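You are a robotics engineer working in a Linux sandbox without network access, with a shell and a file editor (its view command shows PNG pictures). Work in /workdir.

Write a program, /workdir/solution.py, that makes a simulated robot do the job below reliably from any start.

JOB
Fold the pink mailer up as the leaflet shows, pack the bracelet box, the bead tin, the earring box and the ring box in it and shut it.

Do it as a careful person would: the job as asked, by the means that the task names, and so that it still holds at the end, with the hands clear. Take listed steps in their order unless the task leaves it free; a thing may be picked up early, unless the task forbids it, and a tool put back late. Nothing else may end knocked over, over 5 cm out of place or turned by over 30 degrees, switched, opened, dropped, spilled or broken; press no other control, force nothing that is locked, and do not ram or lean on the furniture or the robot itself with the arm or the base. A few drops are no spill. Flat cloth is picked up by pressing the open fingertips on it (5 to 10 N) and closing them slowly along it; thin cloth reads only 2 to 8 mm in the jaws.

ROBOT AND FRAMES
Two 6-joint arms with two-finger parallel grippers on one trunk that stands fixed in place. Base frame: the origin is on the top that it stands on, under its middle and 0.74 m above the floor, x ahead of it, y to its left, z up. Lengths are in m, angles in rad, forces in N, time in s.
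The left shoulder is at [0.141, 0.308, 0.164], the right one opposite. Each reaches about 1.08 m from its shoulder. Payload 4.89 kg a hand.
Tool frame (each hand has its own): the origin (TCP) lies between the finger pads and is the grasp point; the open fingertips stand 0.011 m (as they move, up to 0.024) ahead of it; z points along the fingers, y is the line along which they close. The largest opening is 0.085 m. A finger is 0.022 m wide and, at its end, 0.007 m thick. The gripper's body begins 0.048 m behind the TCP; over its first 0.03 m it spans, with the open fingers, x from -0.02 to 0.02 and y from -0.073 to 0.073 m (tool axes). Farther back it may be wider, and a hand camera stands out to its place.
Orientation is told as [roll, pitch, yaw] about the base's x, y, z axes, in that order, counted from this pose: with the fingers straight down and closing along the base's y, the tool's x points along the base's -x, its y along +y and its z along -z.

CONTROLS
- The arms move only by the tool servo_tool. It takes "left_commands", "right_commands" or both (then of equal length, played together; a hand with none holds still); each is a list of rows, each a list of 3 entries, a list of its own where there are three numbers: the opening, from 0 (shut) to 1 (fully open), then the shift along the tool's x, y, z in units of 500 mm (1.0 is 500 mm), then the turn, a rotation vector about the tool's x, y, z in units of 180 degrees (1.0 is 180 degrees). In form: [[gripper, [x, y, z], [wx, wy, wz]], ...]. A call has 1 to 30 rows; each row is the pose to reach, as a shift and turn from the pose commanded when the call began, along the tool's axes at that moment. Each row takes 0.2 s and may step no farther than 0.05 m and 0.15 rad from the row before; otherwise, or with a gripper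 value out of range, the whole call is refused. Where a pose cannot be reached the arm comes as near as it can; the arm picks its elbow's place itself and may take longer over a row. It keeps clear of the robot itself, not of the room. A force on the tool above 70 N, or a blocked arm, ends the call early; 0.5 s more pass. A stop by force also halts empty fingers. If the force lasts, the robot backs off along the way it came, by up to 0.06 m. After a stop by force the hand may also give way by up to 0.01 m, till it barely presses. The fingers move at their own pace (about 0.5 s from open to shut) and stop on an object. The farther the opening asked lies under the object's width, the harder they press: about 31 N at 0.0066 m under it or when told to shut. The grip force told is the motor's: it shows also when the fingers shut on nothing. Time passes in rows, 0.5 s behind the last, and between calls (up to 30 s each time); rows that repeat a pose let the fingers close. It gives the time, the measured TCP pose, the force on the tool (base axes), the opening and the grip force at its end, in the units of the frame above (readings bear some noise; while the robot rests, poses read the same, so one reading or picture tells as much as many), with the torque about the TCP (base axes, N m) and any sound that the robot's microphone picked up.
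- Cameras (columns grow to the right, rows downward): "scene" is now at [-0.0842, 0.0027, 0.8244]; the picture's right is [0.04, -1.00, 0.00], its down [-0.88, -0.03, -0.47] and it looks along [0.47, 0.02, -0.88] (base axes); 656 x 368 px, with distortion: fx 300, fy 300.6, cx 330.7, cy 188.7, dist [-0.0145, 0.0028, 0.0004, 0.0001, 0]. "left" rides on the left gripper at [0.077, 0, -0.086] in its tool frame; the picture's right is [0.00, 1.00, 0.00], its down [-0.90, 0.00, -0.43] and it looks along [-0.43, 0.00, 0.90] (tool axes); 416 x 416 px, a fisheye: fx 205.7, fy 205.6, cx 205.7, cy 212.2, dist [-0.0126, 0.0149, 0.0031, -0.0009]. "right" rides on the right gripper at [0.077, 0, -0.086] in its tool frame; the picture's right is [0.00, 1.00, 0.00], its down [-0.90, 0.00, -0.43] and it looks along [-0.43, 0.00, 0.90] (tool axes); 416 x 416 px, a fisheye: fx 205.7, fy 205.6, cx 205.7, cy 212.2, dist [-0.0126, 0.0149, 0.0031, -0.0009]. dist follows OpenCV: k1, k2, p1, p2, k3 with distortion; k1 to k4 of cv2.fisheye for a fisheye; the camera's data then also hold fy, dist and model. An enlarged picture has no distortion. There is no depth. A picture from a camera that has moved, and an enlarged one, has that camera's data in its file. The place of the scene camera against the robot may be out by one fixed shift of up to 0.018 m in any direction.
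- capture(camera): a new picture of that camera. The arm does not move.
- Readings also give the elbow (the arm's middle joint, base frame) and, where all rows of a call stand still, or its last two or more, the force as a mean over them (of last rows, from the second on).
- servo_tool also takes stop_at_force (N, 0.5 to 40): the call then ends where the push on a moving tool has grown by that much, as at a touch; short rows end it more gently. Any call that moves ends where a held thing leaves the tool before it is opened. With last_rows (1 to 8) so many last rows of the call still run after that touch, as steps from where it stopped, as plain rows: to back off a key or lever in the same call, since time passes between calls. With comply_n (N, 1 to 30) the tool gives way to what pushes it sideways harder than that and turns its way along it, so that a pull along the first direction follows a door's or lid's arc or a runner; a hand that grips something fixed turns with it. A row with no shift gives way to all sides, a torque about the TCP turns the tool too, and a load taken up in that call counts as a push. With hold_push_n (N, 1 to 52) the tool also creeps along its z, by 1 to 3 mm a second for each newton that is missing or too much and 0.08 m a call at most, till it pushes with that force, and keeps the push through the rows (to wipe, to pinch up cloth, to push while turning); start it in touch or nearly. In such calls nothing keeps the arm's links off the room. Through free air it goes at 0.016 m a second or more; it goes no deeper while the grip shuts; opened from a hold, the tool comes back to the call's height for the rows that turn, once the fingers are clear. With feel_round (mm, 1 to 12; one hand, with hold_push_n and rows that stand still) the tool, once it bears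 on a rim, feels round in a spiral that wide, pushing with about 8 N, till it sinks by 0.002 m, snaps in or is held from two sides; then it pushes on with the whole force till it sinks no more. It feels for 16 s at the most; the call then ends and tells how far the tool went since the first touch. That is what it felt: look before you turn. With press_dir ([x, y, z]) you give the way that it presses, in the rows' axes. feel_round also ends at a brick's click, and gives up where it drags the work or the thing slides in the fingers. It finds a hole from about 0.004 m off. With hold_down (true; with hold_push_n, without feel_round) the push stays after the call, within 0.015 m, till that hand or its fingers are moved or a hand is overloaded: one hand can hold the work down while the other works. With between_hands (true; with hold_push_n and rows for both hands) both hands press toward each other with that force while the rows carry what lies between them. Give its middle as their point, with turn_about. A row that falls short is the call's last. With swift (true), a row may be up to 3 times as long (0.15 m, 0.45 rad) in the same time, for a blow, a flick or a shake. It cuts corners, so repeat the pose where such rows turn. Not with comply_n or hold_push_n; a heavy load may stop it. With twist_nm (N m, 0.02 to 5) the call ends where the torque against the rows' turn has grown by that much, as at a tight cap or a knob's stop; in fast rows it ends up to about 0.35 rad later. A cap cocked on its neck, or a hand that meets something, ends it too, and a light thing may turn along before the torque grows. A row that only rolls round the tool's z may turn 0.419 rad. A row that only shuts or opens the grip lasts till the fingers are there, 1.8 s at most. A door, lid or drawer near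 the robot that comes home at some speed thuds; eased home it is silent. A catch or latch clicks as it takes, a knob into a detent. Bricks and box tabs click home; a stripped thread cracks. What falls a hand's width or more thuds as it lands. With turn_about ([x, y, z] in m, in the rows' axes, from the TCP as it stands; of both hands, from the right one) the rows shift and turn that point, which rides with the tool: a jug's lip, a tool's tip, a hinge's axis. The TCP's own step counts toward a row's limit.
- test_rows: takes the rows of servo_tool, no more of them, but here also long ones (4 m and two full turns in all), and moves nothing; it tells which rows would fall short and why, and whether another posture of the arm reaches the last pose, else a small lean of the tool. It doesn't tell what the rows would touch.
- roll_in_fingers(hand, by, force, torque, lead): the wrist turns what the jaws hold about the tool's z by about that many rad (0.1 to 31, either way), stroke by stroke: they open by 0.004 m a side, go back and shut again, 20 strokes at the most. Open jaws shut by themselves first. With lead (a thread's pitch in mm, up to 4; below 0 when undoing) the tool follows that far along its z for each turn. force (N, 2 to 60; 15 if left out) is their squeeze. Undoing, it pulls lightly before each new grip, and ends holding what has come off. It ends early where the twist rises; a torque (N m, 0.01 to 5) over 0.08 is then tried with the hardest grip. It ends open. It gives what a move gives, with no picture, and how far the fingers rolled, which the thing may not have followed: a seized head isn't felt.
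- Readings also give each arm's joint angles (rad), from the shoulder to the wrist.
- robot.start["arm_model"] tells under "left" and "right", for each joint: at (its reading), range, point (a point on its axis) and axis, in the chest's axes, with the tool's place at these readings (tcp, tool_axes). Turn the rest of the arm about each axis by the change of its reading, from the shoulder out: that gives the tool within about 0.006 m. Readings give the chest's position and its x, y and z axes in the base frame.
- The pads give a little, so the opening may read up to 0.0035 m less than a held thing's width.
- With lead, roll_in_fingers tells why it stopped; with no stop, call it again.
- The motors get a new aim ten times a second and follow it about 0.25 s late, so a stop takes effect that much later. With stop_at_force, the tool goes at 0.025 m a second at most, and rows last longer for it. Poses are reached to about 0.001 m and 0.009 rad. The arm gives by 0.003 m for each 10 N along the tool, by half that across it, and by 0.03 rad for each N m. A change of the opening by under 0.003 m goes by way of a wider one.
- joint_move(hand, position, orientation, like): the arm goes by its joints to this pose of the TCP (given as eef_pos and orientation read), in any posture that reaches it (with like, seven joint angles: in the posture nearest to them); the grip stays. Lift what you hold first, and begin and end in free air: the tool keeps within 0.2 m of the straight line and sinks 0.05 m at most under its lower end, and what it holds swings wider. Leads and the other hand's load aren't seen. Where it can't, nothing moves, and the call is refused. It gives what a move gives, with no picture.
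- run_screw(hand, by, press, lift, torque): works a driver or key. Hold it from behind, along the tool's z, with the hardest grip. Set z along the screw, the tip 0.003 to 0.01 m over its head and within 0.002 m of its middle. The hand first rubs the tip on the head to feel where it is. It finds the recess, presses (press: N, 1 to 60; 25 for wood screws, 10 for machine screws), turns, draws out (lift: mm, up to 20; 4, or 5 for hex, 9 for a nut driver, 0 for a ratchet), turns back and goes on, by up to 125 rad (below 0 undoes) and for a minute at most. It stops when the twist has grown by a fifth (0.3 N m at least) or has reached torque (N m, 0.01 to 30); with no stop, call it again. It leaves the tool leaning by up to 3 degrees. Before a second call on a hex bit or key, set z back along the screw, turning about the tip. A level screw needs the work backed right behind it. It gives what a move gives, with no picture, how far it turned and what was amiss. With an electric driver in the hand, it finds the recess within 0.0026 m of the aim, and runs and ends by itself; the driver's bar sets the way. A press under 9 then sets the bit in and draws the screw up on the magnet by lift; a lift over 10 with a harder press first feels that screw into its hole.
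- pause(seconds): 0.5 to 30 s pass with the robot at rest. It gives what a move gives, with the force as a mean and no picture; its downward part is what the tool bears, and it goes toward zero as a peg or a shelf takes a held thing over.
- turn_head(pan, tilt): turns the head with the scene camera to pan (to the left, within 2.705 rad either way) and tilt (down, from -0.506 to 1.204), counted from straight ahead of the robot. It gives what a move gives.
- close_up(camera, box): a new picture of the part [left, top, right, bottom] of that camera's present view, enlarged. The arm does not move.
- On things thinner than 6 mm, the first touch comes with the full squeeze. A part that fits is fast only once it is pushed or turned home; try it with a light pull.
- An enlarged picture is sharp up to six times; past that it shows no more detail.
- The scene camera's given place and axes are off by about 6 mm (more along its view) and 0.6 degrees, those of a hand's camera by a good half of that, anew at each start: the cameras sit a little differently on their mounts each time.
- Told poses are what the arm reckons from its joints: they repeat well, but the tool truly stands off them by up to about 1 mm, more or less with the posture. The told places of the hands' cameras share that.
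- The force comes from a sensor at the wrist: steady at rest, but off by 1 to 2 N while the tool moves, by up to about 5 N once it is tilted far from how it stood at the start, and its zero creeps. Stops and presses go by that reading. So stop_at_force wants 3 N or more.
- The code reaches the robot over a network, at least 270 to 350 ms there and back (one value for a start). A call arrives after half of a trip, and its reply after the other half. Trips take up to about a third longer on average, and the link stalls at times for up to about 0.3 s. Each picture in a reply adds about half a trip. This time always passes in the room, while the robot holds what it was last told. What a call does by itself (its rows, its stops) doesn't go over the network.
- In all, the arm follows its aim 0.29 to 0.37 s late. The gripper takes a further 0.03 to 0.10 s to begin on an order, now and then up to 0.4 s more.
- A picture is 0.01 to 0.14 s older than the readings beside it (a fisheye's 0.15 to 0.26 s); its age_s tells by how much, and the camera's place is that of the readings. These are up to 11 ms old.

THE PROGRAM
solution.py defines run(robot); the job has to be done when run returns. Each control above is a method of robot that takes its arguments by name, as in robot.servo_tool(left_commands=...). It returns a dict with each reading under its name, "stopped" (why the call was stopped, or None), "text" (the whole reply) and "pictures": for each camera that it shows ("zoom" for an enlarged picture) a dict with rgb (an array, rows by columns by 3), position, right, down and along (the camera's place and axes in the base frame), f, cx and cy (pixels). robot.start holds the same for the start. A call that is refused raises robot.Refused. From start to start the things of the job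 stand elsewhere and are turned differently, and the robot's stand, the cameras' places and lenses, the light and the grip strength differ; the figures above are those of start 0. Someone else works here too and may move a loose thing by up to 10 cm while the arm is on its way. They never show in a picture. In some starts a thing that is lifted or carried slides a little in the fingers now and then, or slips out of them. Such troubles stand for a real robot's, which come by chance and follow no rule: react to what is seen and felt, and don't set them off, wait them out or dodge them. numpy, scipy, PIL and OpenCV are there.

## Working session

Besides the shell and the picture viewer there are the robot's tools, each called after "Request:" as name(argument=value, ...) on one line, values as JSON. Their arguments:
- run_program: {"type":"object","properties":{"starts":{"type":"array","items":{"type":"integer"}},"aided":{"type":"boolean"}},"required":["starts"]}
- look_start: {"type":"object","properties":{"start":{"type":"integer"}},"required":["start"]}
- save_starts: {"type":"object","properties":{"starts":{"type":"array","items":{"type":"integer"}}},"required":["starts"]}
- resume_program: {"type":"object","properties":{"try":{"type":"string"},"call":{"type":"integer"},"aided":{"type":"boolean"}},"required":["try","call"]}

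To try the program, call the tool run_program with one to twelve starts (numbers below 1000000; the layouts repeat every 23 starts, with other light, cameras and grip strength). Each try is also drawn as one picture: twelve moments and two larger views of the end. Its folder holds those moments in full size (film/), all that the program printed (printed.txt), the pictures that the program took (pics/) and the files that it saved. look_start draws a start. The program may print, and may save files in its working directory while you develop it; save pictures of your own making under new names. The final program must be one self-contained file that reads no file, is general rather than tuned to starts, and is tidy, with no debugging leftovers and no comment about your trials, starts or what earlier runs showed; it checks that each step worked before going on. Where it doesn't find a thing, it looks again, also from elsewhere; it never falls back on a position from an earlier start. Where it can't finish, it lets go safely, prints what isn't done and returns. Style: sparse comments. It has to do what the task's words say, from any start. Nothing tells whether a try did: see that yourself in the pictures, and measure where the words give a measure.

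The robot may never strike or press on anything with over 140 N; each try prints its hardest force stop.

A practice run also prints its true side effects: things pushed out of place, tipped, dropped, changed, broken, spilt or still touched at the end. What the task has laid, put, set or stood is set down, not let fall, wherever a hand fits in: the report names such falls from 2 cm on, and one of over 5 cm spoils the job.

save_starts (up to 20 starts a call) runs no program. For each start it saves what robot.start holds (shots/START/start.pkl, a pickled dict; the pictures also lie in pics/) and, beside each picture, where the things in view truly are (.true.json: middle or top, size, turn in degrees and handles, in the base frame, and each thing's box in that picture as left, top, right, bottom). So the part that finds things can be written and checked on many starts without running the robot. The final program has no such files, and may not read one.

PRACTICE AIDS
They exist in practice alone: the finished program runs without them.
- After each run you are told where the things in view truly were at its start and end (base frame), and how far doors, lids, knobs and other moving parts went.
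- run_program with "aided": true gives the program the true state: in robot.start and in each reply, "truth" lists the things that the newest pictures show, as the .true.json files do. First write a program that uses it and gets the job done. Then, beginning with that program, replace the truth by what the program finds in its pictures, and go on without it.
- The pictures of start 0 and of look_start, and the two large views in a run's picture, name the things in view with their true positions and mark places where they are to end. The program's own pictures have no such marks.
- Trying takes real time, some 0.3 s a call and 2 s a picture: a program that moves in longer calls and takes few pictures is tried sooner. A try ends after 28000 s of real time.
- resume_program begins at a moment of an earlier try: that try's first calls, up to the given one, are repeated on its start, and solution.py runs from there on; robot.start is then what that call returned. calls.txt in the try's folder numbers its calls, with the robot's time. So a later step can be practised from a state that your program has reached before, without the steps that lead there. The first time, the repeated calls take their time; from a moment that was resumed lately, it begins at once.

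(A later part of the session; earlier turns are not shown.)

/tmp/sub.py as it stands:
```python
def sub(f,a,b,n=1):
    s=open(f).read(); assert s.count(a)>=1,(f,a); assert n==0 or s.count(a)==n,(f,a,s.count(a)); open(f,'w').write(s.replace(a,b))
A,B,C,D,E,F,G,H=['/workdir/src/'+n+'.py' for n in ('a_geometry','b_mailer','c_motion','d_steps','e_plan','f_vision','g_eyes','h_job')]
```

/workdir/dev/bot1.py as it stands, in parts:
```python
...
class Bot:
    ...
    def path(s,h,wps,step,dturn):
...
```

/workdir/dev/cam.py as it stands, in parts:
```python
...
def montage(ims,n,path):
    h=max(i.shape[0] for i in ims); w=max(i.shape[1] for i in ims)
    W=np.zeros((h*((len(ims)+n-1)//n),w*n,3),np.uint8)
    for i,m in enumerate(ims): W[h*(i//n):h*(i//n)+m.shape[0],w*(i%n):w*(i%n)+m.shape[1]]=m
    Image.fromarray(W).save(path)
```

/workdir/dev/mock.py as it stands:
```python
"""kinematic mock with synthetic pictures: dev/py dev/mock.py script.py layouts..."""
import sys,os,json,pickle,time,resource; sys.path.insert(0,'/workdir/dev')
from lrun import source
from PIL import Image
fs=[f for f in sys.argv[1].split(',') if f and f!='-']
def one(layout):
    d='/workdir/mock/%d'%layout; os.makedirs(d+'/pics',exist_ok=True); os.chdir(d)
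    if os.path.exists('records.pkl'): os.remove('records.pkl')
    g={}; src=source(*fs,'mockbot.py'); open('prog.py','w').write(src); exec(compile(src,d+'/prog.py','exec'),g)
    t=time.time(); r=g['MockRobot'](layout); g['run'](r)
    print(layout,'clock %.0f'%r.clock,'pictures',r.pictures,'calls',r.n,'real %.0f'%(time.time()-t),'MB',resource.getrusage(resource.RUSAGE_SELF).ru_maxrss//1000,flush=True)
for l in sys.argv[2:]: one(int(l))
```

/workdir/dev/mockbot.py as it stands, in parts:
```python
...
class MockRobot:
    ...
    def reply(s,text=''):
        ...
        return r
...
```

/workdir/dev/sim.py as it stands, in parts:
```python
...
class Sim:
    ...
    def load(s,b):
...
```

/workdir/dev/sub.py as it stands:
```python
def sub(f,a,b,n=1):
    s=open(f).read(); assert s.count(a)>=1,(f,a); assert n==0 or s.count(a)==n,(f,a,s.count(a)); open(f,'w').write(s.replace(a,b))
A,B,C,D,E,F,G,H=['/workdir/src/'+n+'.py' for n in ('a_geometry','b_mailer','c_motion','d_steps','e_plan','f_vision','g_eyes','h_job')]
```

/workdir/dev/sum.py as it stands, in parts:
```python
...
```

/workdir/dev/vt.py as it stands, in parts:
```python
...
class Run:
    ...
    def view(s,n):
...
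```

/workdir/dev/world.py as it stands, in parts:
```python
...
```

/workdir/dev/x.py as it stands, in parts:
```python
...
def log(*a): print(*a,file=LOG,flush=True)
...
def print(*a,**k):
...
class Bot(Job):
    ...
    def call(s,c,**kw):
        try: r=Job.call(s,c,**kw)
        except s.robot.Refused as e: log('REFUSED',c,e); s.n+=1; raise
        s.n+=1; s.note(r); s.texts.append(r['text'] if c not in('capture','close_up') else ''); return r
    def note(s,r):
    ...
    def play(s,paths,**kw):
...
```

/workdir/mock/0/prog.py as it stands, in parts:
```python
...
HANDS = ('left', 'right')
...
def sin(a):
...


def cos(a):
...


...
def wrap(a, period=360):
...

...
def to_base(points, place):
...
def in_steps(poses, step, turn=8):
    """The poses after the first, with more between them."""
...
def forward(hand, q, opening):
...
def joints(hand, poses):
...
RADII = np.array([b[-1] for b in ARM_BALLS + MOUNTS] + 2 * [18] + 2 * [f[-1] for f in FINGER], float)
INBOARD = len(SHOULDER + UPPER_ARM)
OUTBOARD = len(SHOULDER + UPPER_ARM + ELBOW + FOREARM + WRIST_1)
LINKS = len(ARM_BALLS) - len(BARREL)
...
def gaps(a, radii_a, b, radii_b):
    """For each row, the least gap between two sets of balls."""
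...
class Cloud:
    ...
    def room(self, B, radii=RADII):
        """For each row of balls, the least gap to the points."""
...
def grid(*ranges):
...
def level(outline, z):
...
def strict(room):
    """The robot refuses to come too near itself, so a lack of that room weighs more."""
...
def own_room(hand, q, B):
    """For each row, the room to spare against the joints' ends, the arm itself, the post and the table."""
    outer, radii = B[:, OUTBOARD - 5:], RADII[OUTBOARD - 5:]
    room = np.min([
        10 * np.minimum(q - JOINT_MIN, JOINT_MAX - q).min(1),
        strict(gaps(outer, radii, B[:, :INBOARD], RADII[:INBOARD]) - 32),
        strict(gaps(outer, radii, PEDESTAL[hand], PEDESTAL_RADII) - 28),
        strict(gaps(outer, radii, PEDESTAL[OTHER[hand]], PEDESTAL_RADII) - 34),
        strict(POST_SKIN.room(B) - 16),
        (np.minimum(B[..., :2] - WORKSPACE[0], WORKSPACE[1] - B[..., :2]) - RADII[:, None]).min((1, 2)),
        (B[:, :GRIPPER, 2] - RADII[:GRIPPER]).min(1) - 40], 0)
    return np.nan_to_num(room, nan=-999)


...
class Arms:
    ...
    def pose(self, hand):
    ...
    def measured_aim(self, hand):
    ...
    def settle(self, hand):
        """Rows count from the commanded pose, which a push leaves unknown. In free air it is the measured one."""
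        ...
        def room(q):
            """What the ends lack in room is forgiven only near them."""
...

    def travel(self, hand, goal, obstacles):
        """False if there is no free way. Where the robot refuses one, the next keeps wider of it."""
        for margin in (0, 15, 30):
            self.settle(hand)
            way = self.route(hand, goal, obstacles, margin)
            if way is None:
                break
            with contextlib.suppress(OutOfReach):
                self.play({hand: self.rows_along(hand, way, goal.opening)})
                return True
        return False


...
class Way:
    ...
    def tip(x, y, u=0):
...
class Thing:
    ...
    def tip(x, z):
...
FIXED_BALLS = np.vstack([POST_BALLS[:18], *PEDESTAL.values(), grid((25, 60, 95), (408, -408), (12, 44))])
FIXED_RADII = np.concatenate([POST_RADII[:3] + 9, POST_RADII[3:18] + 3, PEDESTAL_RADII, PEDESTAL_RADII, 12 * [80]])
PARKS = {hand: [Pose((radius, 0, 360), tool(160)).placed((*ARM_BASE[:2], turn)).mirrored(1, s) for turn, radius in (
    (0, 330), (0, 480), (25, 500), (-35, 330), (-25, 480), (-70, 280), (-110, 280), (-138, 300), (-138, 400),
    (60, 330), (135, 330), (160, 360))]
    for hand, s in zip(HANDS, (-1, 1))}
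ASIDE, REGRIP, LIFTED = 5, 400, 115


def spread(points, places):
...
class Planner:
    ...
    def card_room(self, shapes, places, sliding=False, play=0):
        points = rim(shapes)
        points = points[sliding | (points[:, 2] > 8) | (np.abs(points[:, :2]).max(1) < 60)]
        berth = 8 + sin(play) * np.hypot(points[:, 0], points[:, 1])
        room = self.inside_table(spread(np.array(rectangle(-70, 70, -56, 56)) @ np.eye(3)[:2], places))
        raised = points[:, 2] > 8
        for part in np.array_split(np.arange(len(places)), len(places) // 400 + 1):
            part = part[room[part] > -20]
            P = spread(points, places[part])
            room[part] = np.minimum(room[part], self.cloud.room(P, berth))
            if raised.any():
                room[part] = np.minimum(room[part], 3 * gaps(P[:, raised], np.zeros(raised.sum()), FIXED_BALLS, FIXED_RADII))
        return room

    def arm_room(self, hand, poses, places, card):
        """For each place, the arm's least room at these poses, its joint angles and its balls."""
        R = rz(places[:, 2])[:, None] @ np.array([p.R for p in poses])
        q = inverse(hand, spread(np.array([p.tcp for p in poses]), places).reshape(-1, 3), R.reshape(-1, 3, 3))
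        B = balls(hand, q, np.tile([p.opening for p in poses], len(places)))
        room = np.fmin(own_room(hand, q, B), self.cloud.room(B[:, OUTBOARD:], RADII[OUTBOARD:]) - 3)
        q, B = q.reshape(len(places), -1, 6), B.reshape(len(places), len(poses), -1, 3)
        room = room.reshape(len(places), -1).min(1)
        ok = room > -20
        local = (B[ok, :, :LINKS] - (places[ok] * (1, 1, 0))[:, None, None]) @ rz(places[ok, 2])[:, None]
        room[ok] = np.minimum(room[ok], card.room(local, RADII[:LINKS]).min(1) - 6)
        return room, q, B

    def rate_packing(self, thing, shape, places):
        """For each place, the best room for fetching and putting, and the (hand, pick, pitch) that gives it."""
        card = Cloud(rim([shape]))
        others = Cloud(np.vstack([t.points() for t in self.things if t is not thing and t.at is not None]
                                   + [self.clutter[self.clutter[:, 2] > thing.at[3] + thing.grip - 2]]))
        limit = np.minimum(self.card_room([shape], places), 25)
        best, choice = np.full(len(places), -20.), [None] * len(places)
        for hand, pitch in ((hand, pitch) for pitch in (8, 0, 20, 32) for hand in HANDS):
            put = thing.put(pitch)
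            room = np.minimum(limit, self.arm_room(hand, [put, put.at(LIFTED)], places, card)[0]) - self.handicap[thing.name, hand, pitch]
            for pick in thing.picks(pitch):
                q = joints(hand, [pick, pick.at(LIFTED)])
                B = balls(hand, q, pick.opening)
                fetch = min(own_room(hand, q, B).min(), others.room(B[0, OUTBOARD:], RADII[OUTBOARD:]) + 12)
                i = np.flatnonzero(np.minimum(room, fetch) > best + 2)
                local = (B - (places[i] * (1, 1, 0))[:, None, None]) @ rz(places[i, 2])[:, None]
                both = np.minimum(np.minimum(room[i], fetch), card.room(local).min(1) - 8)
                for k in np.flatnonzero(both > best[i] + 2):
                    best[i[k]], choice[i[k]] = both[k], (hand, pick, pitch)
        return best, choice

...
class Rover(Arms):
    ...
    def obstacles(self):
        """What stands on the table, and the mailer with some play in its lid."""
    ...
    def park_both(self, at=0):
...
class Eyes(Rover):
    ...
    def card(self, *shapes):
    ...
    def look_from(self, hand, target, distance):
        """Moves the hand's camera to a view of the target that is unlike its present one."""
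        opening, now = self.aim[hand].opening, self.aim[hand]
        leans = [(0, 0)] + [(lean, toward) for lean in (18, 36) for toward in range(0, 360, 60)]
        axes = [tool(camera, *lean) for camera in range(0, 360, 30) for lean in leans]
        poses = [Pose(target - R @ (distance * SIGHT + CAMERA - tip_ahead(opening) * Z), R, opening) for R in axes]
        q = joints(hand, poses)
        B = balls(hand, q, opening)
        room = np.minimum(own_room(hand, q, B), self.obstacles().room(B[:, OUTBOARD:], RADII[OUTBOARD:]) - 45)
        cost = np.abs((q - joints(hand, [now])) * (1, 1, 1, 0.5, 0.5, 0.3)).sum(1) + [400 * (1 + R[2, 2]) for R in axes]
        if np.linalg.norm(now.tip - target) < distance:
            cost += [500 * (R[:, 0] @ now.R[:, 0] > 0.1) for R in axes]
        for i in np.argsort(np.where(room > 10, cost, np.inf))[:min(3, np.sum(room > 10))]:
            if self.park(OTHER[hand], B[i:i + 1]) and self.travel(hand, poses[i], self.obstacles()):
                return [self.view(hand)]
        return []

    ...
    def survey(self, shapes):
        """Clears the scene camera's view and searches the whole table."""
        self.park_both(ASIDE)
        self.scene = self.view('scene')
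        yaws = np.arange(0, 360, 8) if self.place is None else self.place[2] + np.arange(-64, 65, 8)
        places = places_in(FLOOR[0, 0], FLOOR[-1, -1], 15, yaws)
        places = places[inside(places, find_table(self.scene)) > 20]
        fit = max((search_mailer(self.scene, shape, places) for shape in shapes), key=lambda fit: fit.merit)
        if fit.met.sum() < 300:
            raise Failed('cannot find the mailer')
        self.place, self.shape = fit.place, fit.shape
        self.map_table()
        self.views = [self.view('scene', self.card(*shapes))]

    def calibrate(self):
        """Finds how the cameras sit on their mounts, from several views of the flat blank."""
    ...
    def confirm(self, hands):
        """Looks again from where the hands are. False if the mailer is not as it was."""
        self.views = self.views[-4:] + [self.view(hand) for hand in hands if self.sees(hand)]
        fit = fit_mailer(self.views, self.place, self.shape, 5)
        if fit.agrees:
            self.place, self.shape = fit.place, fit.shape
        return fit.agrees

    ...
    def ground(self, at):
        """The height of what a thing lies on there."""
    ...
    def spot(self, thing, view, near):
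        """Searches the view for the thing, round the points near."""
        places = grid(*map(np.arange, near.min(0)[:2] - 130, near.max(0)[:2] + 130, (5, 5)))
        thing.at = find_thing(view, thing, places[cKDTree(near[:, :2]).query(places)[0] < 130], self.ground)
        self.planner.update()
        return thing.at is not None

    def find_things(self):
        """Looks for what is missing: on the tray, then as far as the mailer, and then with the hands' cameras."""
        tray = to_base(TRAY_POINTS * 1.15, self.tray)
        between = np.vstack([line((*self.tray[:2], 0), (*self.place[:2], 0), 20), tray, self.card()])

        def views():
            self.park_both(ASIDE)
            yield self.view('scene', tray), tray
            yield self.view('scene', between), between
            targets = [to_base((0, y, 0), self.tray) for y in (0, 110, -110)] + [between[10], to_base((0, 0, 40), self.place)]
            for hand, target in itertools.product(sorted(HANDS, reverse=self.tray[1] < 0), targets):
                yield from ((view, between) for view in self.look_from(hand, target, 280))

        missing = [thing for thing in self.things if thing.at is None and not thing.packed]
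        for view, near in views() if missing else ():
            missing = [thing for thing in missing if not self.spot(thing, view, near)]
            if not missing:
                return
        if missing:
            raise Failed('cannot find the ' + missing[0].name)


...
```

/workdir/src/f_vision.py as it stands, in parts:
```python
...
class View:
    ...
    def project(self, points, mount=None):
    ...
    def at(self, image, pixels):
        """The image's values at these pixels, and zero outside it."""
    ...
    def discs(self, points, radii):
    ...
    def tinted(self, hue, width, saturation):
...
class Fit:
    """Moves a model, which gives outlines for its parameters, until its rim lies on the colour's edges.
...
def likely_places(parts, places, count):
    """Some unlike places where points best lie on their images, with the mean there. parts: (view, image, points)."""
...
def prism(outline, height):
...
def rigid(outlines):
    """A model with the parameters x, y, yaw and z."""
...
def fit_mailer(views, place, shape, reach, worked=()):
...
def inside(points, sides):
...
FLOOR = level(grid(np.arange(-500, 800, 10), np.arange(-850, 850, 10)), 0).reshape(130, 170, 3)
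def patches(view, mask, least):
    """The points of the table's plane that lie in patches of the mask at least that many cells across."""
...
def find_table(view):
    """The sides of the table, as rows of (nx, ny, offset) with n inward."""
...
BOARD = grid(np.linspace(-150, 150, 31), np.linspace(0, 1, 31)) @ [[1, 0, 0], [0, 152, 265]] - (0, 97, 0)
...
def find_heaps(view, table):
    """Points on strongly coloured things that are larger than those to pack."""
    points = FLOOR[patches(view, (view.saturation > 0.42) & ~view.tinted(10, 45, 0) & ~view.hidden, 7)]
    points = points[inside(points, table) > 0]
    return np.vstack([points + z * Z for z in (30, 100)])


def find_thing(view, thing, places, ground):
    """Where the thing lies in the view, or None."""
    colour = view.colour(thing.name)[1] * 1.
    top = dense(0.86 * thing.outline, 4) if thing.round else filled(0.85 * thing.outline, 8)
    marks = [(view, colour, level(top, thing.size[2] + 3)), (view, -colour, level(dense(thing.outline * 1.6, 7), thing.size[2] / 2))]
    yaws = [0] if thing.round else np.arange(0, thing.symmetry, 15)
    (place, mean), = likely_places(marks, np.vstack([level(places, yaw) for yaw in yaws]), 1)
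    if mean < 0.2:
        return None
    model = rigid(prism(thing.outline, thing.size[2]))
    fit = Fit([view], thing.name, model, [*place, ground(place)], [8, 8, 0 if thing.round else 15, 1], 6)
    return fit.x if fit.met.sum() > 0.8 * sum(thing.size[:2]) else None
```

```bash
cd /tmp; cat > /tmp/e2.py <<'E'
from sub import *
sub(E,"self.cloud.room(B[:, OUTBOARD:], RADII[OUTBOARD:]) - 3)","self.cloud.room(B[:, INBOARD:], RADII[INBOARD:]) - CLEAR)" .replace("RADII[INBOARD:]) - CLEAR)","BERTHS[INBOARD:]))"))
sub(E,"ASIDE, REGRIP, LIFTED = 5, 400, 115\n","ASIDE, REGRIP, LIFTED = 5, 400, 115\nBERTHS = RADII + np.where(np.arange(len(RADII)) < LINKS, 10, 3)\n")
sub(E,"""                room[part] = np.minimum(room[part], 3 * gaps(P[:, raised], np.zeros(raised.sum()), FIXED_BALLS, FIXED_RADII))
""","""                gap = gaps(P[:, raised], np.zeros(raised.sum()), FIXED_BALLS, FIXED_RADII)
                room[part] = np.minimum(room[part], np.maximum(3 * gap, gap - 6))
""")
sub(E,"others.room(B[0, OUTBOARD:], RADII[OUTBOARD:]) + 12)","others.room(B[0, OUTBOARD:], RADII[OUTBOARD:]) + 12,\n                            self.cloud.room(B[:, INBOARD:LINKS], BERTHS[INBOARD:LINKS]).min())")
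sub(G,"self.obstacles().room(B[:, OUTBOARD:], RADII[OUTBOARD:]) - 45)","self.obstacles().room(B[:, INBOARD:], RADII[INBOARD:]) - 45)")
sub(C,'''the room to spare against the joints' ends, the arm itself, the post and the table."""
    outer, radii = B[:, OUTBOARD - 5:], RADII[OUTBOARD - 5:]
''','''the room to spare against the joints' ends, the arm itself, the post and the table.
    The wrist keeps away from the base's axis, where the arm could change its posture."""
    outer, radii = B[:, OUTBOARD - 5:], RADII[OUTBOARD - 5:]
    out = 425 * sin(q[:, 1]) + 392 * sin(q[:, 1] + q[:, 2]) + 100 * cos(q[:, 1] + q[:, 2] - q[:, 3])
''')
sub(C,"""JOINT_MAX - q).min(1),
""","""JOINT_MAX - q).min(1), strict(out - 105),
""")
sub(G,'''        """Looks again from where the hands are. False if the mailer is not as it was."""''',
'''        """Looks again from where the hands are; in doubt the scene camera decides. False if the mailer is not as it was."""''')
sub(G,"""            self.place, self.shape = fit.place, fit.shape
        return fit.agrees
""","""            self.place, self.shape = fit.place, fit.shape
            return True
        fit = fit_mailer([self.view('scene', self.card())], self.place, self.shape, 5)
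        return fit.agrees and np.abs(fit.place - self.place).max() < 3
""")
sub(G,'''round the points near."""
        places = grid(*map(np.arange, near.min(0)[:2] - 130, near.max(0)[:2] + 130, (5, 5)))
        thing.at = find_thing(view, thing, places[cKDTree(near[:, :2]).query(places)[0] < 130], self.ground)
''','''round the points near. The leaflet's drawings are left out."""
        places = grid(*map(np.arange, near.min(0)[:2] - 130, near.max(0)[:2] + 130, (5, 5)))
        drawn = view.at(view.discs(to_base(BOARD, self.leaflet), np.full(len(BOARD), 8)), view.project(level(places, 20)))
        thing.at = find_thing(view, thing, places[(cKDTree(near[:, :2]).query(places)[0] < 130) & ~drawn], self.ground)
''')
sub(F,"""    (place, mean), = likely_places(marks, np.vstack([level(places, yaw) for yaw in yaws]), 1)
    if mean < 0.2:
        return None
    model = rigid(prism(thing.outline, thing.size[2]))
    fit = Fit([view], thing.name, model, [*place, ground(place)], [8, 8, 0 if thing.round else 15, 1], 6)
    return fit.x if fit.met.sum() > 0.8 * sum(thing.size[:2]) else None""",
"""    model = rigid(prism(thing.outline, thing.size[2]))
    for place, mean in likely_places(marks, np.vstack([level(places, yaw) for yaw in yaws]), 3):
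        fit = mean > 0.2 and Fit([view], thing.name, model, [*place, ground(place)], [8, 8, 0 if thing.round else 15, 1], 6)
        if fit and fit.met.sum() > 0.8 * sum(thing.size[:2]):
            return fit.x
    return None""")
sub(G,'''on the tray, then as far as the mailer, and then with the hands' cameras."""''','''on the tray and then as far as the mailer, with the scene camera and the hands' ones."""''')
sub(G,"""            self.park_both(ASIDE)
            yield self.view('scene', tray), tray
            yield self.view('scene', between), between
            targets = [to_base((0, y, 0), self.tray) for y in (0, 110, -110)] + [between[10], to_base((0, 0, 40), self.place)]
            for hand, target in itertools.product(sorted(HANDS, reverse=self.tray[1] < 0), targets):
                yield from ((view, between) for view in self.look_from(hand, target, 280))
""","""            on_tray = sorted((to_base((0, y, 0), self.tray) for y in (0, 110, -110)), key=lambda target: -abs(target[1]))
            hands = sorted(HANDS, reverse=self.tray[1] < 0)
            for near, lookers, targets in ((tray, hands[:1], on_tray), (between, hands, [between[10], to_base((0, 0, 40), self.place)] + on_tray)):
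                self.park_both(ASIDE)
                yield self.view('scene', near), near
                for hand, target in itertools.product(lookers, targets):
                    yield from ((view, near) for view in self.look_from(hand, target, 280))
""")
E
/workdir/dev/py /tmp/e2.py; cat > /tmp/o5.py <<'E'
import sys; sys.path.insert(0,'/workdir/dev')
from vt import *
ims=[]
for name in ['042_start%d'%s for s in (36,34,55,63,29,44)]+['041_start%d'%s for s in (25,27)]:
    R=Run(name); n=[n for n,d in R.views.items() if d['by']=='survey'][0]; v=R.view(n); table=find_table(v)
    im=v.picture['rgb'].copy(); H=find_heaps(v,table); p=np.int_(v.project(H[H[:,2]==H[:,2].min()]*(1,1,0))); p=p[(p[:,0]>=0)&(p[:,0]<656)&(p[:,1]>=0)&(p[:,1]<368)]; im[p[:,1],p[:,0]]=(255,255,0)
    ims.append(cv2.resize(im[:200,50:610] if name[:3]=='042' else im[168:,50:610],None,fx=1.4,fy=1.4))
montage(ims,2,'/tmp/m.png')
E
cd /workdir; dev/py /tmp/o5.py
```

```text
Traceback (most recent call last):
  File "/tmp/o5.py", line 6, in <module>
    im=v.picture['rgb'].copy(); H=find_heaps(v,table); p=np.int_(v.project(H[H[:,2]==H[:,2].min()]*(1,1,0))); p=p[(p[:,0]>=0)&(p[:,0]<656)&(p[:,1]>=0)&(p[:,1]<368)]; im[p[:,1],p[:,0]]=(255,255,0)
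                                                                                     ~~~~~~~~~~^^
ValueError: zero-size array to reduction operation minimum which has no identity
```

View /tmp/m.png

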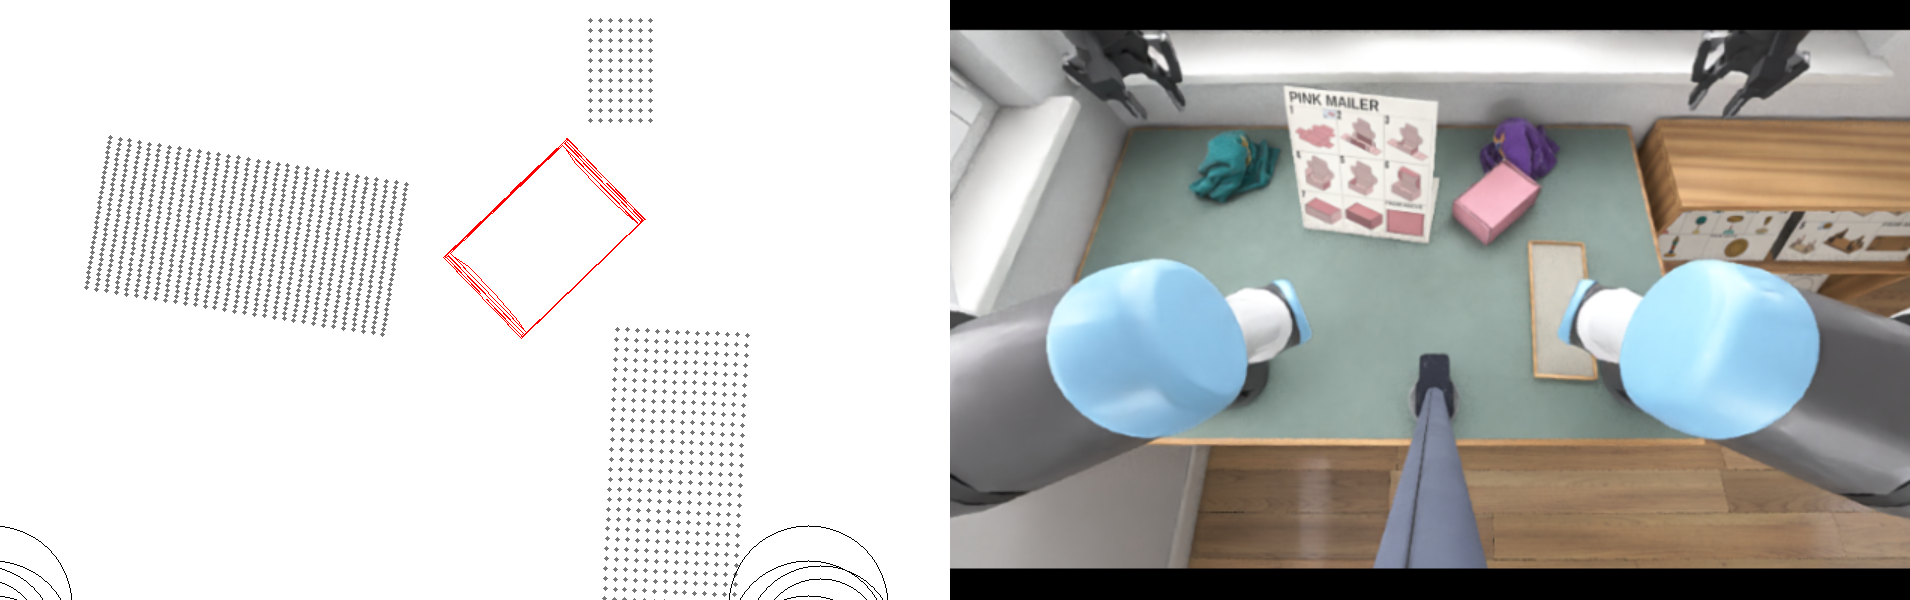

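```bash
cd /workdir; cat > /tmp/o5.py <<'E'
import sys; sys.path.insert(0,'/workdir/dev')
from vt import *
ims=[]
for name in ['042_start%d'%s for s in (36,34,55,63,29,44)]+['041_start%d'%s for s in (25,27)]:
    R=Run(name); n=[n for n,d in R.views.items() if d['by']=='survey'][0]; v=R.view(n); table=find_table(v)
    im=v.picture['rgb'].copy(); im[v.hidden]//=2; H=find_heaps(v,table); p=np.int_(v.project(H*(1,1,0))); p=p[(p[:,0]>=0)&(p[:,0]<656)&(p[:,1]>=0)&(p[:,1]<368)]; im[p[:,1],p[:,0]]=(255,255,0)
    ims.append(cv2.resize(im[:170,50:610] if name[:3]=='042' else im[198:,50:610],None,fx=1.5,fy=1.5))
montage(ims,2,'/tmp/m.png')
E
dev/py /tmp/o5.py
```

```text
(no output)
```

View /tmp/m.png

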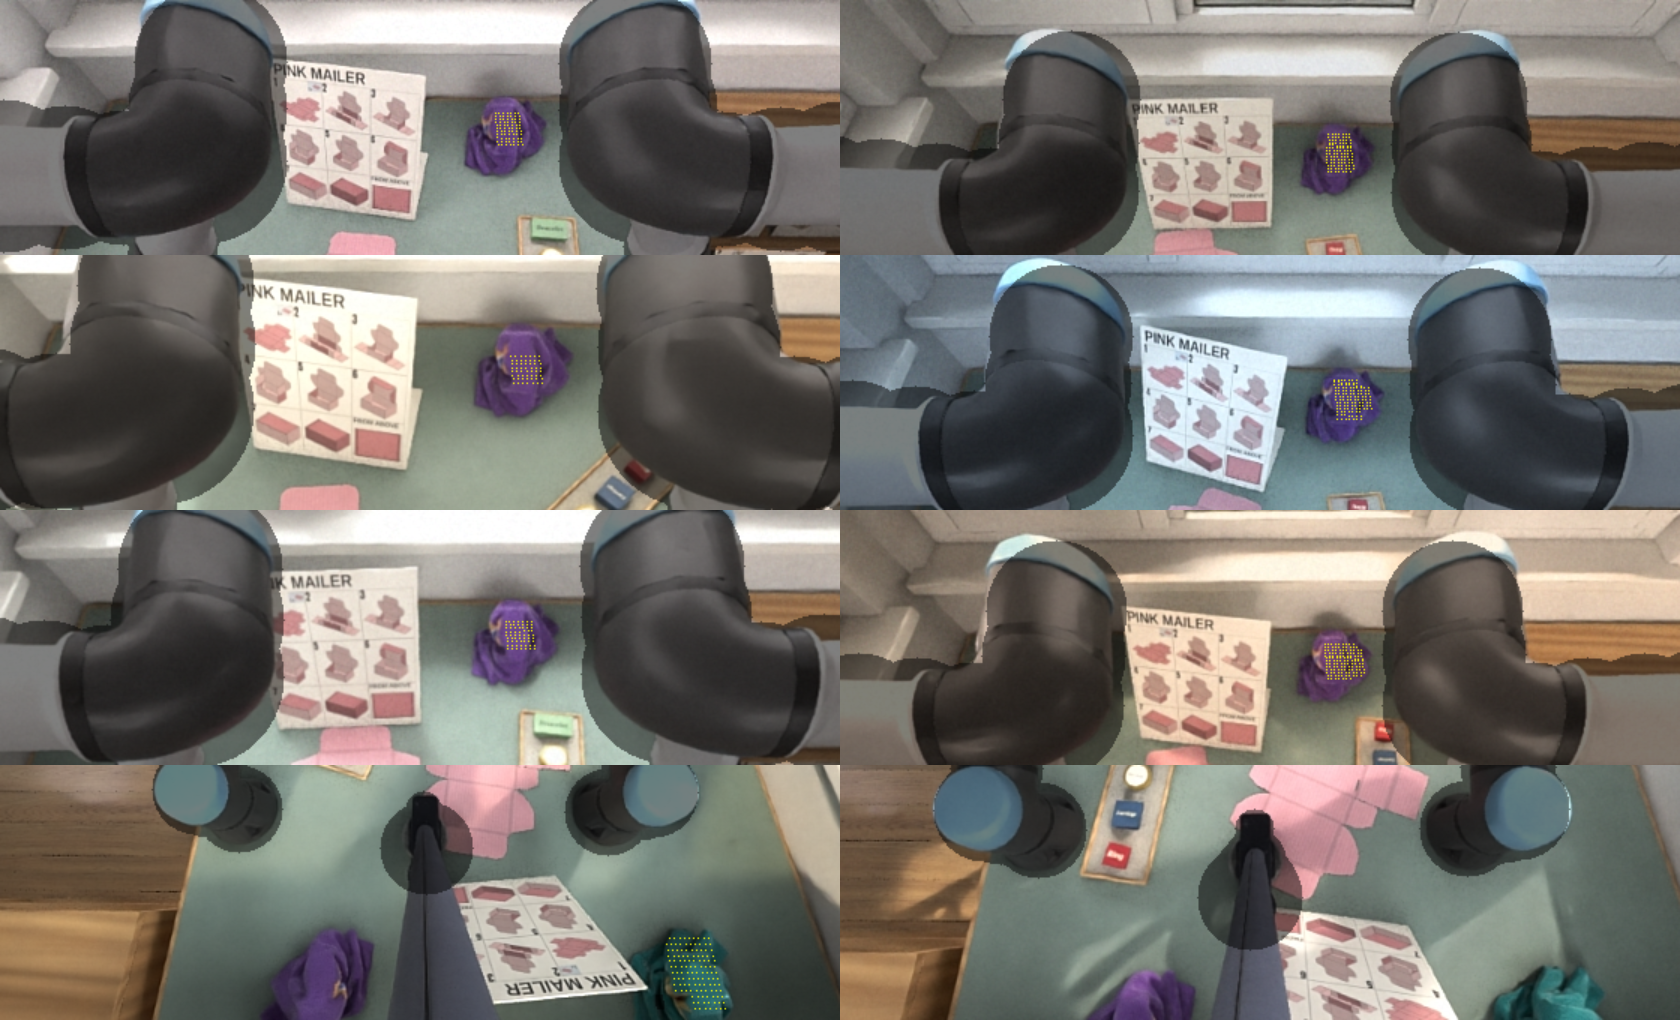

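```bash
cd /tmp; cat > /tmp/e3.py <<'E'
from sub import *
sub(F,"""    points = FLOOR[patches(view, (view.saturation > 0.42) & ~view.tinted(10, 45, 0) & ~view.hidden, 7)]
    points = points[inside(points, table) > 0]
    return np.vstack([points + z * Z for z in (30, 100)])""",
"""    cells = patches(view, (view.saturation > 0.4) & ~view.tinted(10, 45, 0) & ~view.hidden, 2) & (inside(FLOOR, table) > 0)
    _, labels, stats, _ = cv2.connectedComponentsWithStats(np.uint8(cells))
    points = FLOOR[ndimage.binary_dilation(cells & (stats[labels, -1] > 70))]
    return np.vstack([points + z * Z for z in (5, 45, 90)])""")
sub(C,'''    def travel(self, hand, goal, obstacles):
        """False if there is no free way. Where the robot refuses one, the next keeps wider of it."""
        for margin in (0, 15, 30):
            self.settle(hand)
''','''    def keep_posture(self, hand):
        """Brings the arm back to the posture that is reckoned with, if it has taken another."""
        now = self.measured_aim(hand)
        read = np.degrees(np.delete(self.reply[hand + '_joint angles'], 2))
        if np.abs(wrap(read - joints(hand, [now])[0])).max() > 40:
            goal = now.at(max(now.tip[2], 300))
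            self.call('joint_move', hand=hand, position=(goal.tcp / 1000).tolist(), orientation=self.reply[hand + '_orientation'],
                      like=np.insert(np.radians(joints(hand, [goal])[0]), 2, 0).tolist())
            self.aim[hand] = self.measured_aim(hand)

    def travel(self, hand, goal, obstacles):
        """False if there is no free way. Where the robot refuses one, the next keeps wider of it."""
        for margin in (0, 15, 30):
            for either in HANDS:
                self.keep_posture(either)
            self.settle(hand)
''')
E
/workdir/dev/py /tmp/e3.py; cd /workdir; dev/py /tmp/o5.py; grep -n "joint" dev/mockbot.py | head; cat dev/mk.sh; dev/py - <<'E'
import pickle,glob
f=sorted(glob.glob('/workdir/shots/*/start.pkl'))[0]; d=pickle.load(open(f,'rb')); print([k for k in d]); print(d['left_joint angles'] if 'left_joint angles' in d else None)
E
```

```text
cd /workdir; python3 -c "
import sys; sys.path.insert(0,'dev'); from lrun import source
import pickle,glob
s=source(*[f for f in '$1'.split(',') if f])
if '$2':
    f=open(glob.glob('runs/$2/records.pkl')[0],'rb'); S={}
    try:
        while 1:
            k,d=pickle.load(f)
            if k=='state': S[d['n']]=d
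    except EOFError: pass
    s=s.replace('RESUME=None','RESUME=%r'%pickle.dumps(S[int('$3')]))
open('solution.py','w').write(s)"
['stopped', 'text', 'clock', 'left_eef_pos', 'left_orientation', 'left_wrist_force', 'left_ft_torque', 'left_grip_width', 'left_grasp_force', 'left_joint angles', 'left_elbow', 'right_eef_pos', 'right_orientation', 'right_wrist_force', 'right_ft_torque', 'right_grip_width', 'right_grasp_force', 'right_joint angles', 'right_elbow', 'chest position', 'chest axes', 'head pan, tilt', 'pictures', 'arm_model']
[-0.623, -0.222, 0.0, 1.868, 1.646, 1.571, -0.623]
```

View /tmp/m.png

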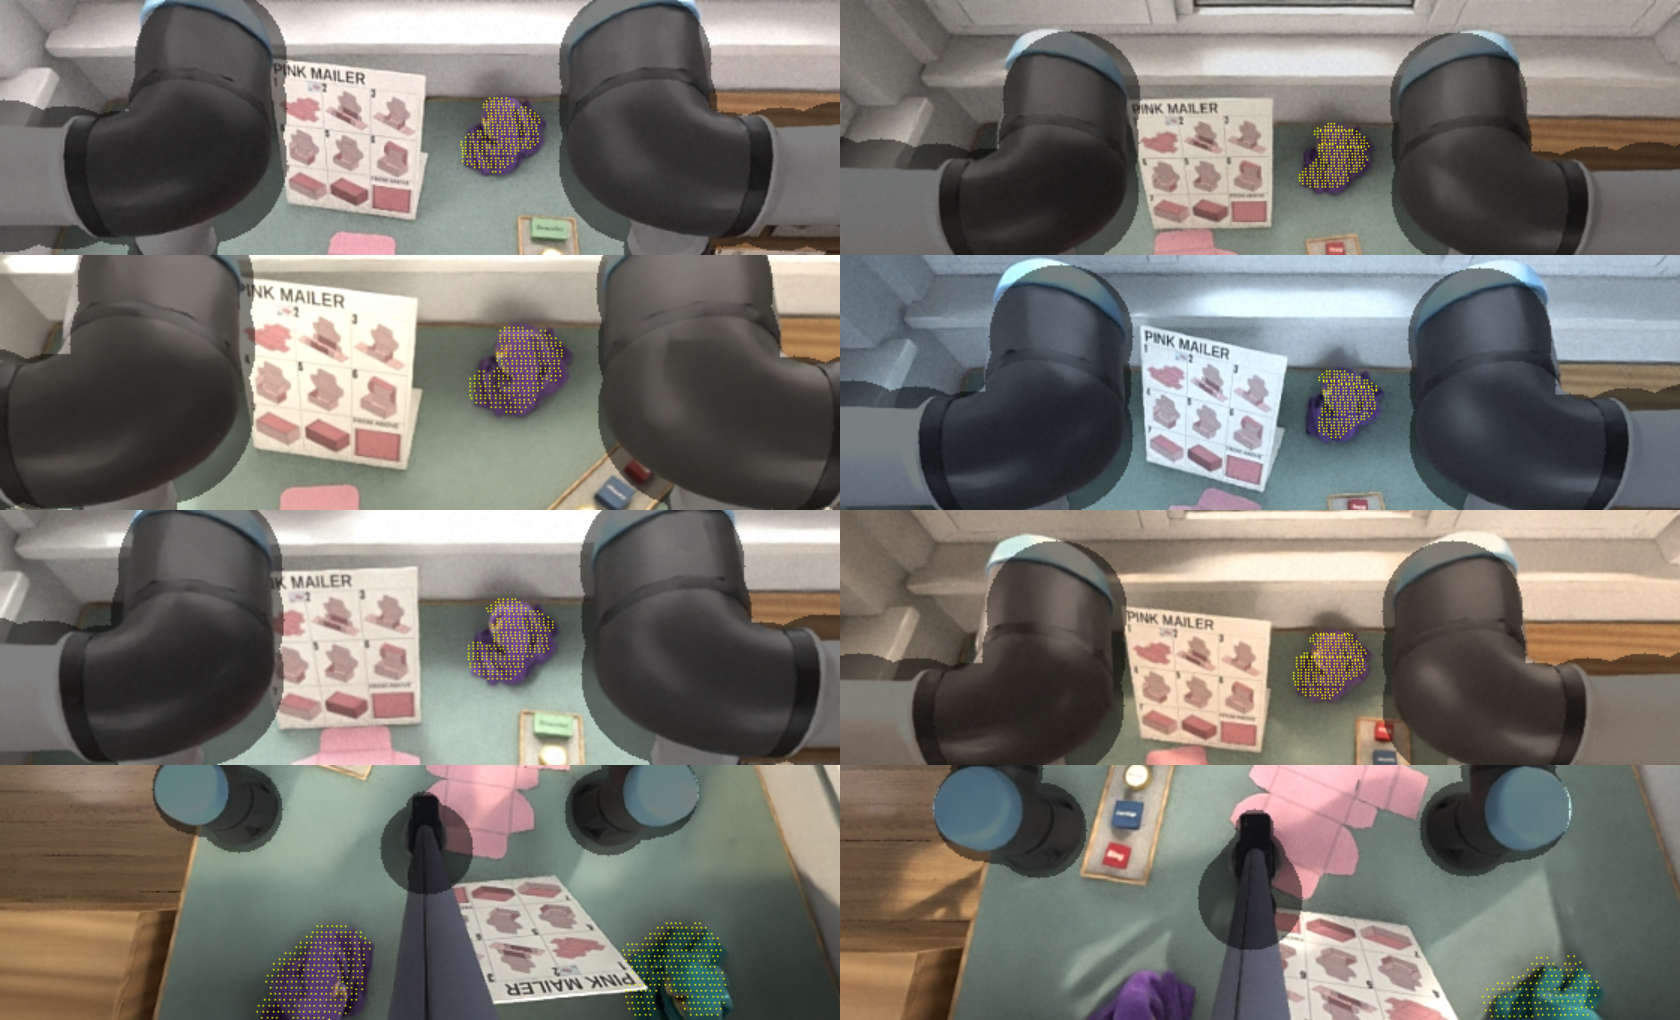

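```bash
cd /workdir; sed -i 's/ndimage.binary_dilation(cells \& (stats\[labels, -1\] > 70))/ndimage.binary_dilation(cells \& (stats[labels, -1] > 70), iterations=2)/' src/f_vision.py; grep -n "eef_pos" dev/*.py | cut -c1-220; cat > dev/t43.py <<'E'
def script(b):
    b.call('turn_head', pan=0, tilt=1.2)
    b.play({hand: in_steps([b.aim[hand], b.aim[hand].at(380)], 40) for hand in HANDS})
    def say(tag):
        for h in HANDS: print(tag,h,np.degrees(np.delete(b.reply[h+'_joint angles'],2)).round(),joints(h,[b.measured_aim(h)])[0].round())
    say('start')
    for h,k in (('left',10),('right',5),('left',0)):
        b.travel(h,PARKS[h][k],b.obstacles()); say('park')
        q=joints(h,[b.aim[h]])[0]; u=q.copy(); u[1:3]=q[1:3]
        way=np.linspace(q,q+(0,-12,-85,-97,0,0),40)
        try: b.play({h:in_steps([b.aim[h]]+forward(h,way,50),40)})
        except Failed as e: print(e)
        say('over'); print(b.pose(h).tip)
        try: b.keep_posture(h)
        except b.robot.Refused as e: print('REFUSED',e)
        say('back'); print(b.pose(h).tip)
E
bash dev/mk.sh t43.py
```

```text
dev/base0.py:16:        return np.array(s.last[h+'_eef_pos']), Rot.from_euler('xyz',s.last[h+'_orientation']).as_matrix()@R0
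dev/bot0.py:9:        if 'left_eef_pos' not in s.last: s.last=robot.pause(seconds=0.5)
dev/bot0.py:28:        return np.array(s.last[h+'_eef_pos']), Rot.from_euler('xyz',s.last[h+'_orientation']).as_matrix()@DOWN
dev/bot1.py:14:        if 'left_eef_pos' not in s.last: s.call('pause',seconds=0.5)
dev/bot1.py:21:        if 'left_eef_pos' in r: s.last=r
dev/bot1.py:41:        return np.array(s.last[h+'_eef_pos']), Rot.from_euler('xyz',s.last[h+'_orientation']).as_matrix()@DOWN
dev/cal.py:4:    def cur(h): return np.array(r[h+'_eef_pos'])*1000,Rotation.from_euler('xyz',r[h+'_orientation']).as_matrix()@DOWN
dev/mockbot.py:25:            r.update({h+'_eef_pos':tcp/1e3,h+'_orientation':Rotation.from_matrix(R@DOWN).as_euler('xyz'),h+'_grip_width':max(w,s.held[h])/1e3,h+'_wrist_force':[0,0,0],h+'_grasp_force':30*(w<s.held[h])})
dev/p4.py:6:    R=Rotation.from_euler('xyz',r[h+'_orientation']).as_matrix()@DOWN; w=1000*r[h+'_grip_width']; p=Pose(1000*np.array(r[h+'_eef_pos'])+tip_ahead(w)*R[:,2],R,w)
dev/sim.py:98:            p=np.array(st[h+'_eef_pos']); R=Rot.from_euler('xyz',st[h+'_orientation']).as_matrix()@DOWN
dev/sim.py:181:            p,R=s.pose(h); r[h+'_eef_pos']=p.tolist(); r[h+'_orientation']=Rot.from_matrix(R@DOWN).as_euler('xyz').tolist()
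dev/sim_tabs.py:96:            p=np.array(st[h+'_eef_pos']); R=Rot.from_euler('xyz',st[h+'_orientation']).as_matrix()@DOWN
dev/sim_tabs.py:168:            p,R=s.pose(h); r[h+'_eef_pos']=p.tolist(); r[h+'_orientation']=Rot.from_matrix(R@DOWN).as_euler('xyz').tolist()
```

Request:
run_program(starts=[63], aided=true)

```text
start 63: the program ran to its end; ended at 20 s after 7 calls; force stops 0; side effects: none; picture: runs/043_start63/film.png
truly, at the start (base frame, m): pink mailer middle [0.071, 0.172, 0.001], turned -111.0 degrees; bracelet box middle [0.057, -0.227, 0.016], turned 91.0 degrees; pink mailer inside top [0.075, 0.171, 0.002], turned -111.0 degrees; bead tin middle [0.134, -0.222, 0.017], turned 88.0 degrees; earring box middle [0.214, -0.218, 0.017], turned 97.0 degrees; ring box middle [0.293, -0.213, 0.017], turned 89.0 degrees; mailer leaflet middle [0.478, 0.119, 0.133], turned -107.0 degrees; purple beaded t-shirt middle [0.584, -0.201, 0.034], its own corners (two of the hem, then the upper outer ends) [[0.505, -0.209, 0.001], [0.576, -0.197, 0.001], [0.633, -0.298, 0.001], [0.53, -0.125, 0.001]], the middle of its top edge [0.671, -0.225, 0.008], 20% lying open; pink mailer tuck flap middle [0.31, 0.082, 0.001], turned to -0.0 degrees (shut 90.0, open 0.0)
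truly, at the end (base frame, m): pink mailer middle [0.071, 0.172, 0.001], turned -111.0 degrees; bracelet box middle [0.057, -0.227, 0.016], turned 91.0 degrees; pink mailer inside top [0.075, 0.171, 0.002], turned -111.0 degrees; bead tin middle [0.134, -0.222, 0.017], turned 88.0 degrees; earring box middle [0.214, -0.218, 0.017], turned 97.0 degrees; ring box middle [0.293, -0.213, 0.017], turned 89.0 degrees
truly, parts that move: pink mailer tuck flap turns from 90 (shut) to 0 (open) degrees: -0 at the start, -0 to -0 on the way, -0 at the end; pink mailer right front ear turns from 90 (shut) to 0 (open) degrees: -0 at the start, -0 to -0 on the way, -0 at the end; pink mailer front wall turns from 90 (shut) to 0 (open) degrees: 0 at the start, 0 to 0 on the way, 0 at the end
start left [22. 26. 51. 77. 90. 22.] [22. 26. 51. 77. 90. 22.]
start right [-35. -16.  97.  81.  90. -35.] [-35. -16.  97.  81.  90. -35.]
park left [111. -25. 104.  78.  90.  -4.] [111. -25. 104.  78.  90.  -4.]
park right [-35. -16.  97.  81.  90. -35.] [-35. -16.  97.  81.  90. -35.]
over left [111. -37.  19. -18.  90.  -4.] [-120.  -11.   53.   42.   90.  125.]
over right [-35. -16.  97.  81.  90. -35.] [-35. -16.  97.  81.  90. -35.]
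[ 36.4 731.8 609.8]
REFUSED it found no way there; nothing moved
back left [111. -37.  19. -18.  90.  -4.] [-120.  -11.   53.   42.   90.  125.]
back right [-35. -16.  97.  81.  90. -35.] [-35. -16.  97.  81.  90. -35.]
[ 36.4 731.8 609.8]
FAILED it found no way there; nothing moved
```

```bash
cd /tmp; cat > /tmp/e4.py <<'E'
from sub import *
s=open(C).read(); i=s.index("    def keep_posture"); j=s.index("    def travel(")
open(C,'w').write((s[:i]+s[j:]).replace("""            for either in HANDS:
                self.keep_posture(either)
""",""))
sub('/workdir/dev/x.py',"""        s.n+=1; s.note(r);""","""        for h in HANDS:
            if h+'_joint angles' in r and np.abs(np.degrees(np.delete(r[h+'_joint angles'],2))-joints(h,[s.measured_aim(h)])[0]).max()>10: log('POSTURE',h,np.degrees(r[h+'_joint angles']))
        s.n+=1; s.note(r);""")
E
/workdir/dev/py /tmp/e4.py; cd /workdir
cat dev/mocks.sh; P=2 timeout 570 bash dev/mocks.sh 11 17 9 6 13 21 0 2 2>&1 | cut -c1-420
```

```text
cd /workdir; echo "$@" | tr ' ' '\n' | xargs -P${P:-1} -I{} dev/py dev/mock.py - {} 2>&1 | grep -E 'clock|Error' | sort -n | tr '\n' ';'; echo; dev/py dev/sum.py $(for l in "$@"; do echo mock/$l; done)
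0 clock 745 pictures 104 calls 372 real 89 MB 259;2 clock 736 pictures 104 calls 373 real 83 MB 262;6 clock 809 pictures 115 calls 414 real 103 MB 263;9 clock 807 pictures 118 calls 417 real 104 MB 295;11 clock 908 pictures 126 calls 463 real 117 MB 265;13 clock 802 pictures 110 calls 404 real 85 MB 271;17 clock 880 pictures 122 calls 447 real 123 MB 297;21 clock 942 pictures 128 calls 471 real 122 MB 257;
11: fw(-20) S fw(-9) S fw(-7) Cr fw(25) bw(-20) Cr bw(9) rbe(-20) Cr rbe(11) rfe(25) lbe(-20) Cr lbe(9) lfe(11) low(19) row(-20) Cr row(16) liw(19) riw(12) rw(-4) Cr rw(25) lw(2) t(24) bb(14) bt(24) eb(25) rb(25) l(9) <The mailer is folded, packed and shut.> END 461 t898/117/111
17: fw(-11) S fw(4) Cr fw(18) bw(-20) Cr bw(9) lbe(-16) Cr rbe(12) rfe(8) lbe(11) lfe(6) low(7) row(8) liw(9) riw(6) rw(-9) Cr rw(7) lw(25) t(25) bb(16) bt(25) eb(25) rb(25) l(-20) Cr l(15) <The mailer is folded, packed and shut.> END 444 t869/123/115
9: !thing fw(-17) S fw(1) bw(-20) Cl bw(9) lfe(-9) Cr rbe(25) lbe(10) lfe(24) rfe(-9) Cr rfe(16) low(25) row(23) liw(25) riw(7) rw(-20) Cr rw(16) lw(25) t(25) bb(15) bt(25) eb(25) rb(25) l(8) <The mailer is folded, packed and shut.> END 415 t797/104/99
6: fw(-20) S fw(-2) bw(-20) Cr bw(10) rbe(-20) Cr rbe(18) rfe(11) lbe(-20) Cr lbe(19) lfe(22) low(23) row(-20) Cr row(17) riw(4) liw(-15) Cr liw(23) rw(2) lw(5) t(24) bb(16) bt(25) eb(25) rb(25) l(21) <The mailer is folded, packed and shut.> END 411 t797/103/96
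13: fw(-20) S fw(-0) bw(5) rbe(-20) Cr rbe(18) rfe(18) lbe(-20) Cr lbe(15) lfe(16) low(15) row(-20) Cr row(20) liw(24) riw(22) lw(-1) Cr rw(25) lw(25) t(14) bb(16) bt(25) eb(25) rb(19) l(10) <The mailer is folded, packed and shut.> END 402 t793/85/80
21: !thing fw(-20) S fw(-3) Cr fw(17) bw(-20) Cl bw(10) lbe(-14) Cr rbe(16) rfe(16) lfe(18) lbe(-20) Cr lbe(10) low(25) row(-20) Cr row(16) liw(9) riw(20) lw(-10) Cr rw(25) lw(9) t(24) bb(15) bt(25) eb(25) rb(25) l(-17) Cr l(17) <The mailer is folded, packed and shut.> END 469 t932/122/115
0: fw(25) bw(-20) Cr bw(18) rfe(9) lbe(14) lfe(25) rbe(-20) Cr rbe(15) low(24) row(21) liw(7) riw(25) rw(25) lw(25) t(24) bb(14) bt(25) eb(22) rb(25) l(6) <The mailer is folded, packed and shut.> END 370 t735/89/84
2: fw(25) bw(-20) Cr bw(16) rfe(6) lbe(13) lfe(16) rbe(-20) Cr rbe(20) low(12) row(23) liw(9) riw(17) rw(20) lw(20) t(23) bb(13) bt(23) eb(22) rb(24) l(3) <The mailer is folded, packed and shut.> END 370 t724/83/79
```

```bash
cd /workdir; grep "spot" mock/9/log.txt | head -6 | cut -c1-120; bash dev/mk.sh ""; rm -rf bak/src_044; cp -r src bak/src_044; grep -n "^GUARD\|^RESUME" solution.py
```

```text
  spot scene 21 bracelet box [ 201.  -236.5  131.3    6.2] error [2.  1.5 0.3 0.2]
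  spot scene 21 bead tin [ 254.4 -292.2    0.     6. ] error [ 2.4  1.8  0.  -0. ]
  spot scene 21 earring box [ 309.3 -349.5   47.3    6.1] error [2.3 2.5 0.3 0.1]
  spot scene 21 ring box None error [999. 999.   9. 999.]
  spot right 23 ring box [ 361.9 -410.    39.2    6.2] error [-0.1  0.   0.2  0.2]
  spot right 336 bracelet box [ 199.4 -237.7  131.3    6.5] error [0.4 0.3 0.3 0.5]
1987:RESUME=None
1988:GUARD=False
```

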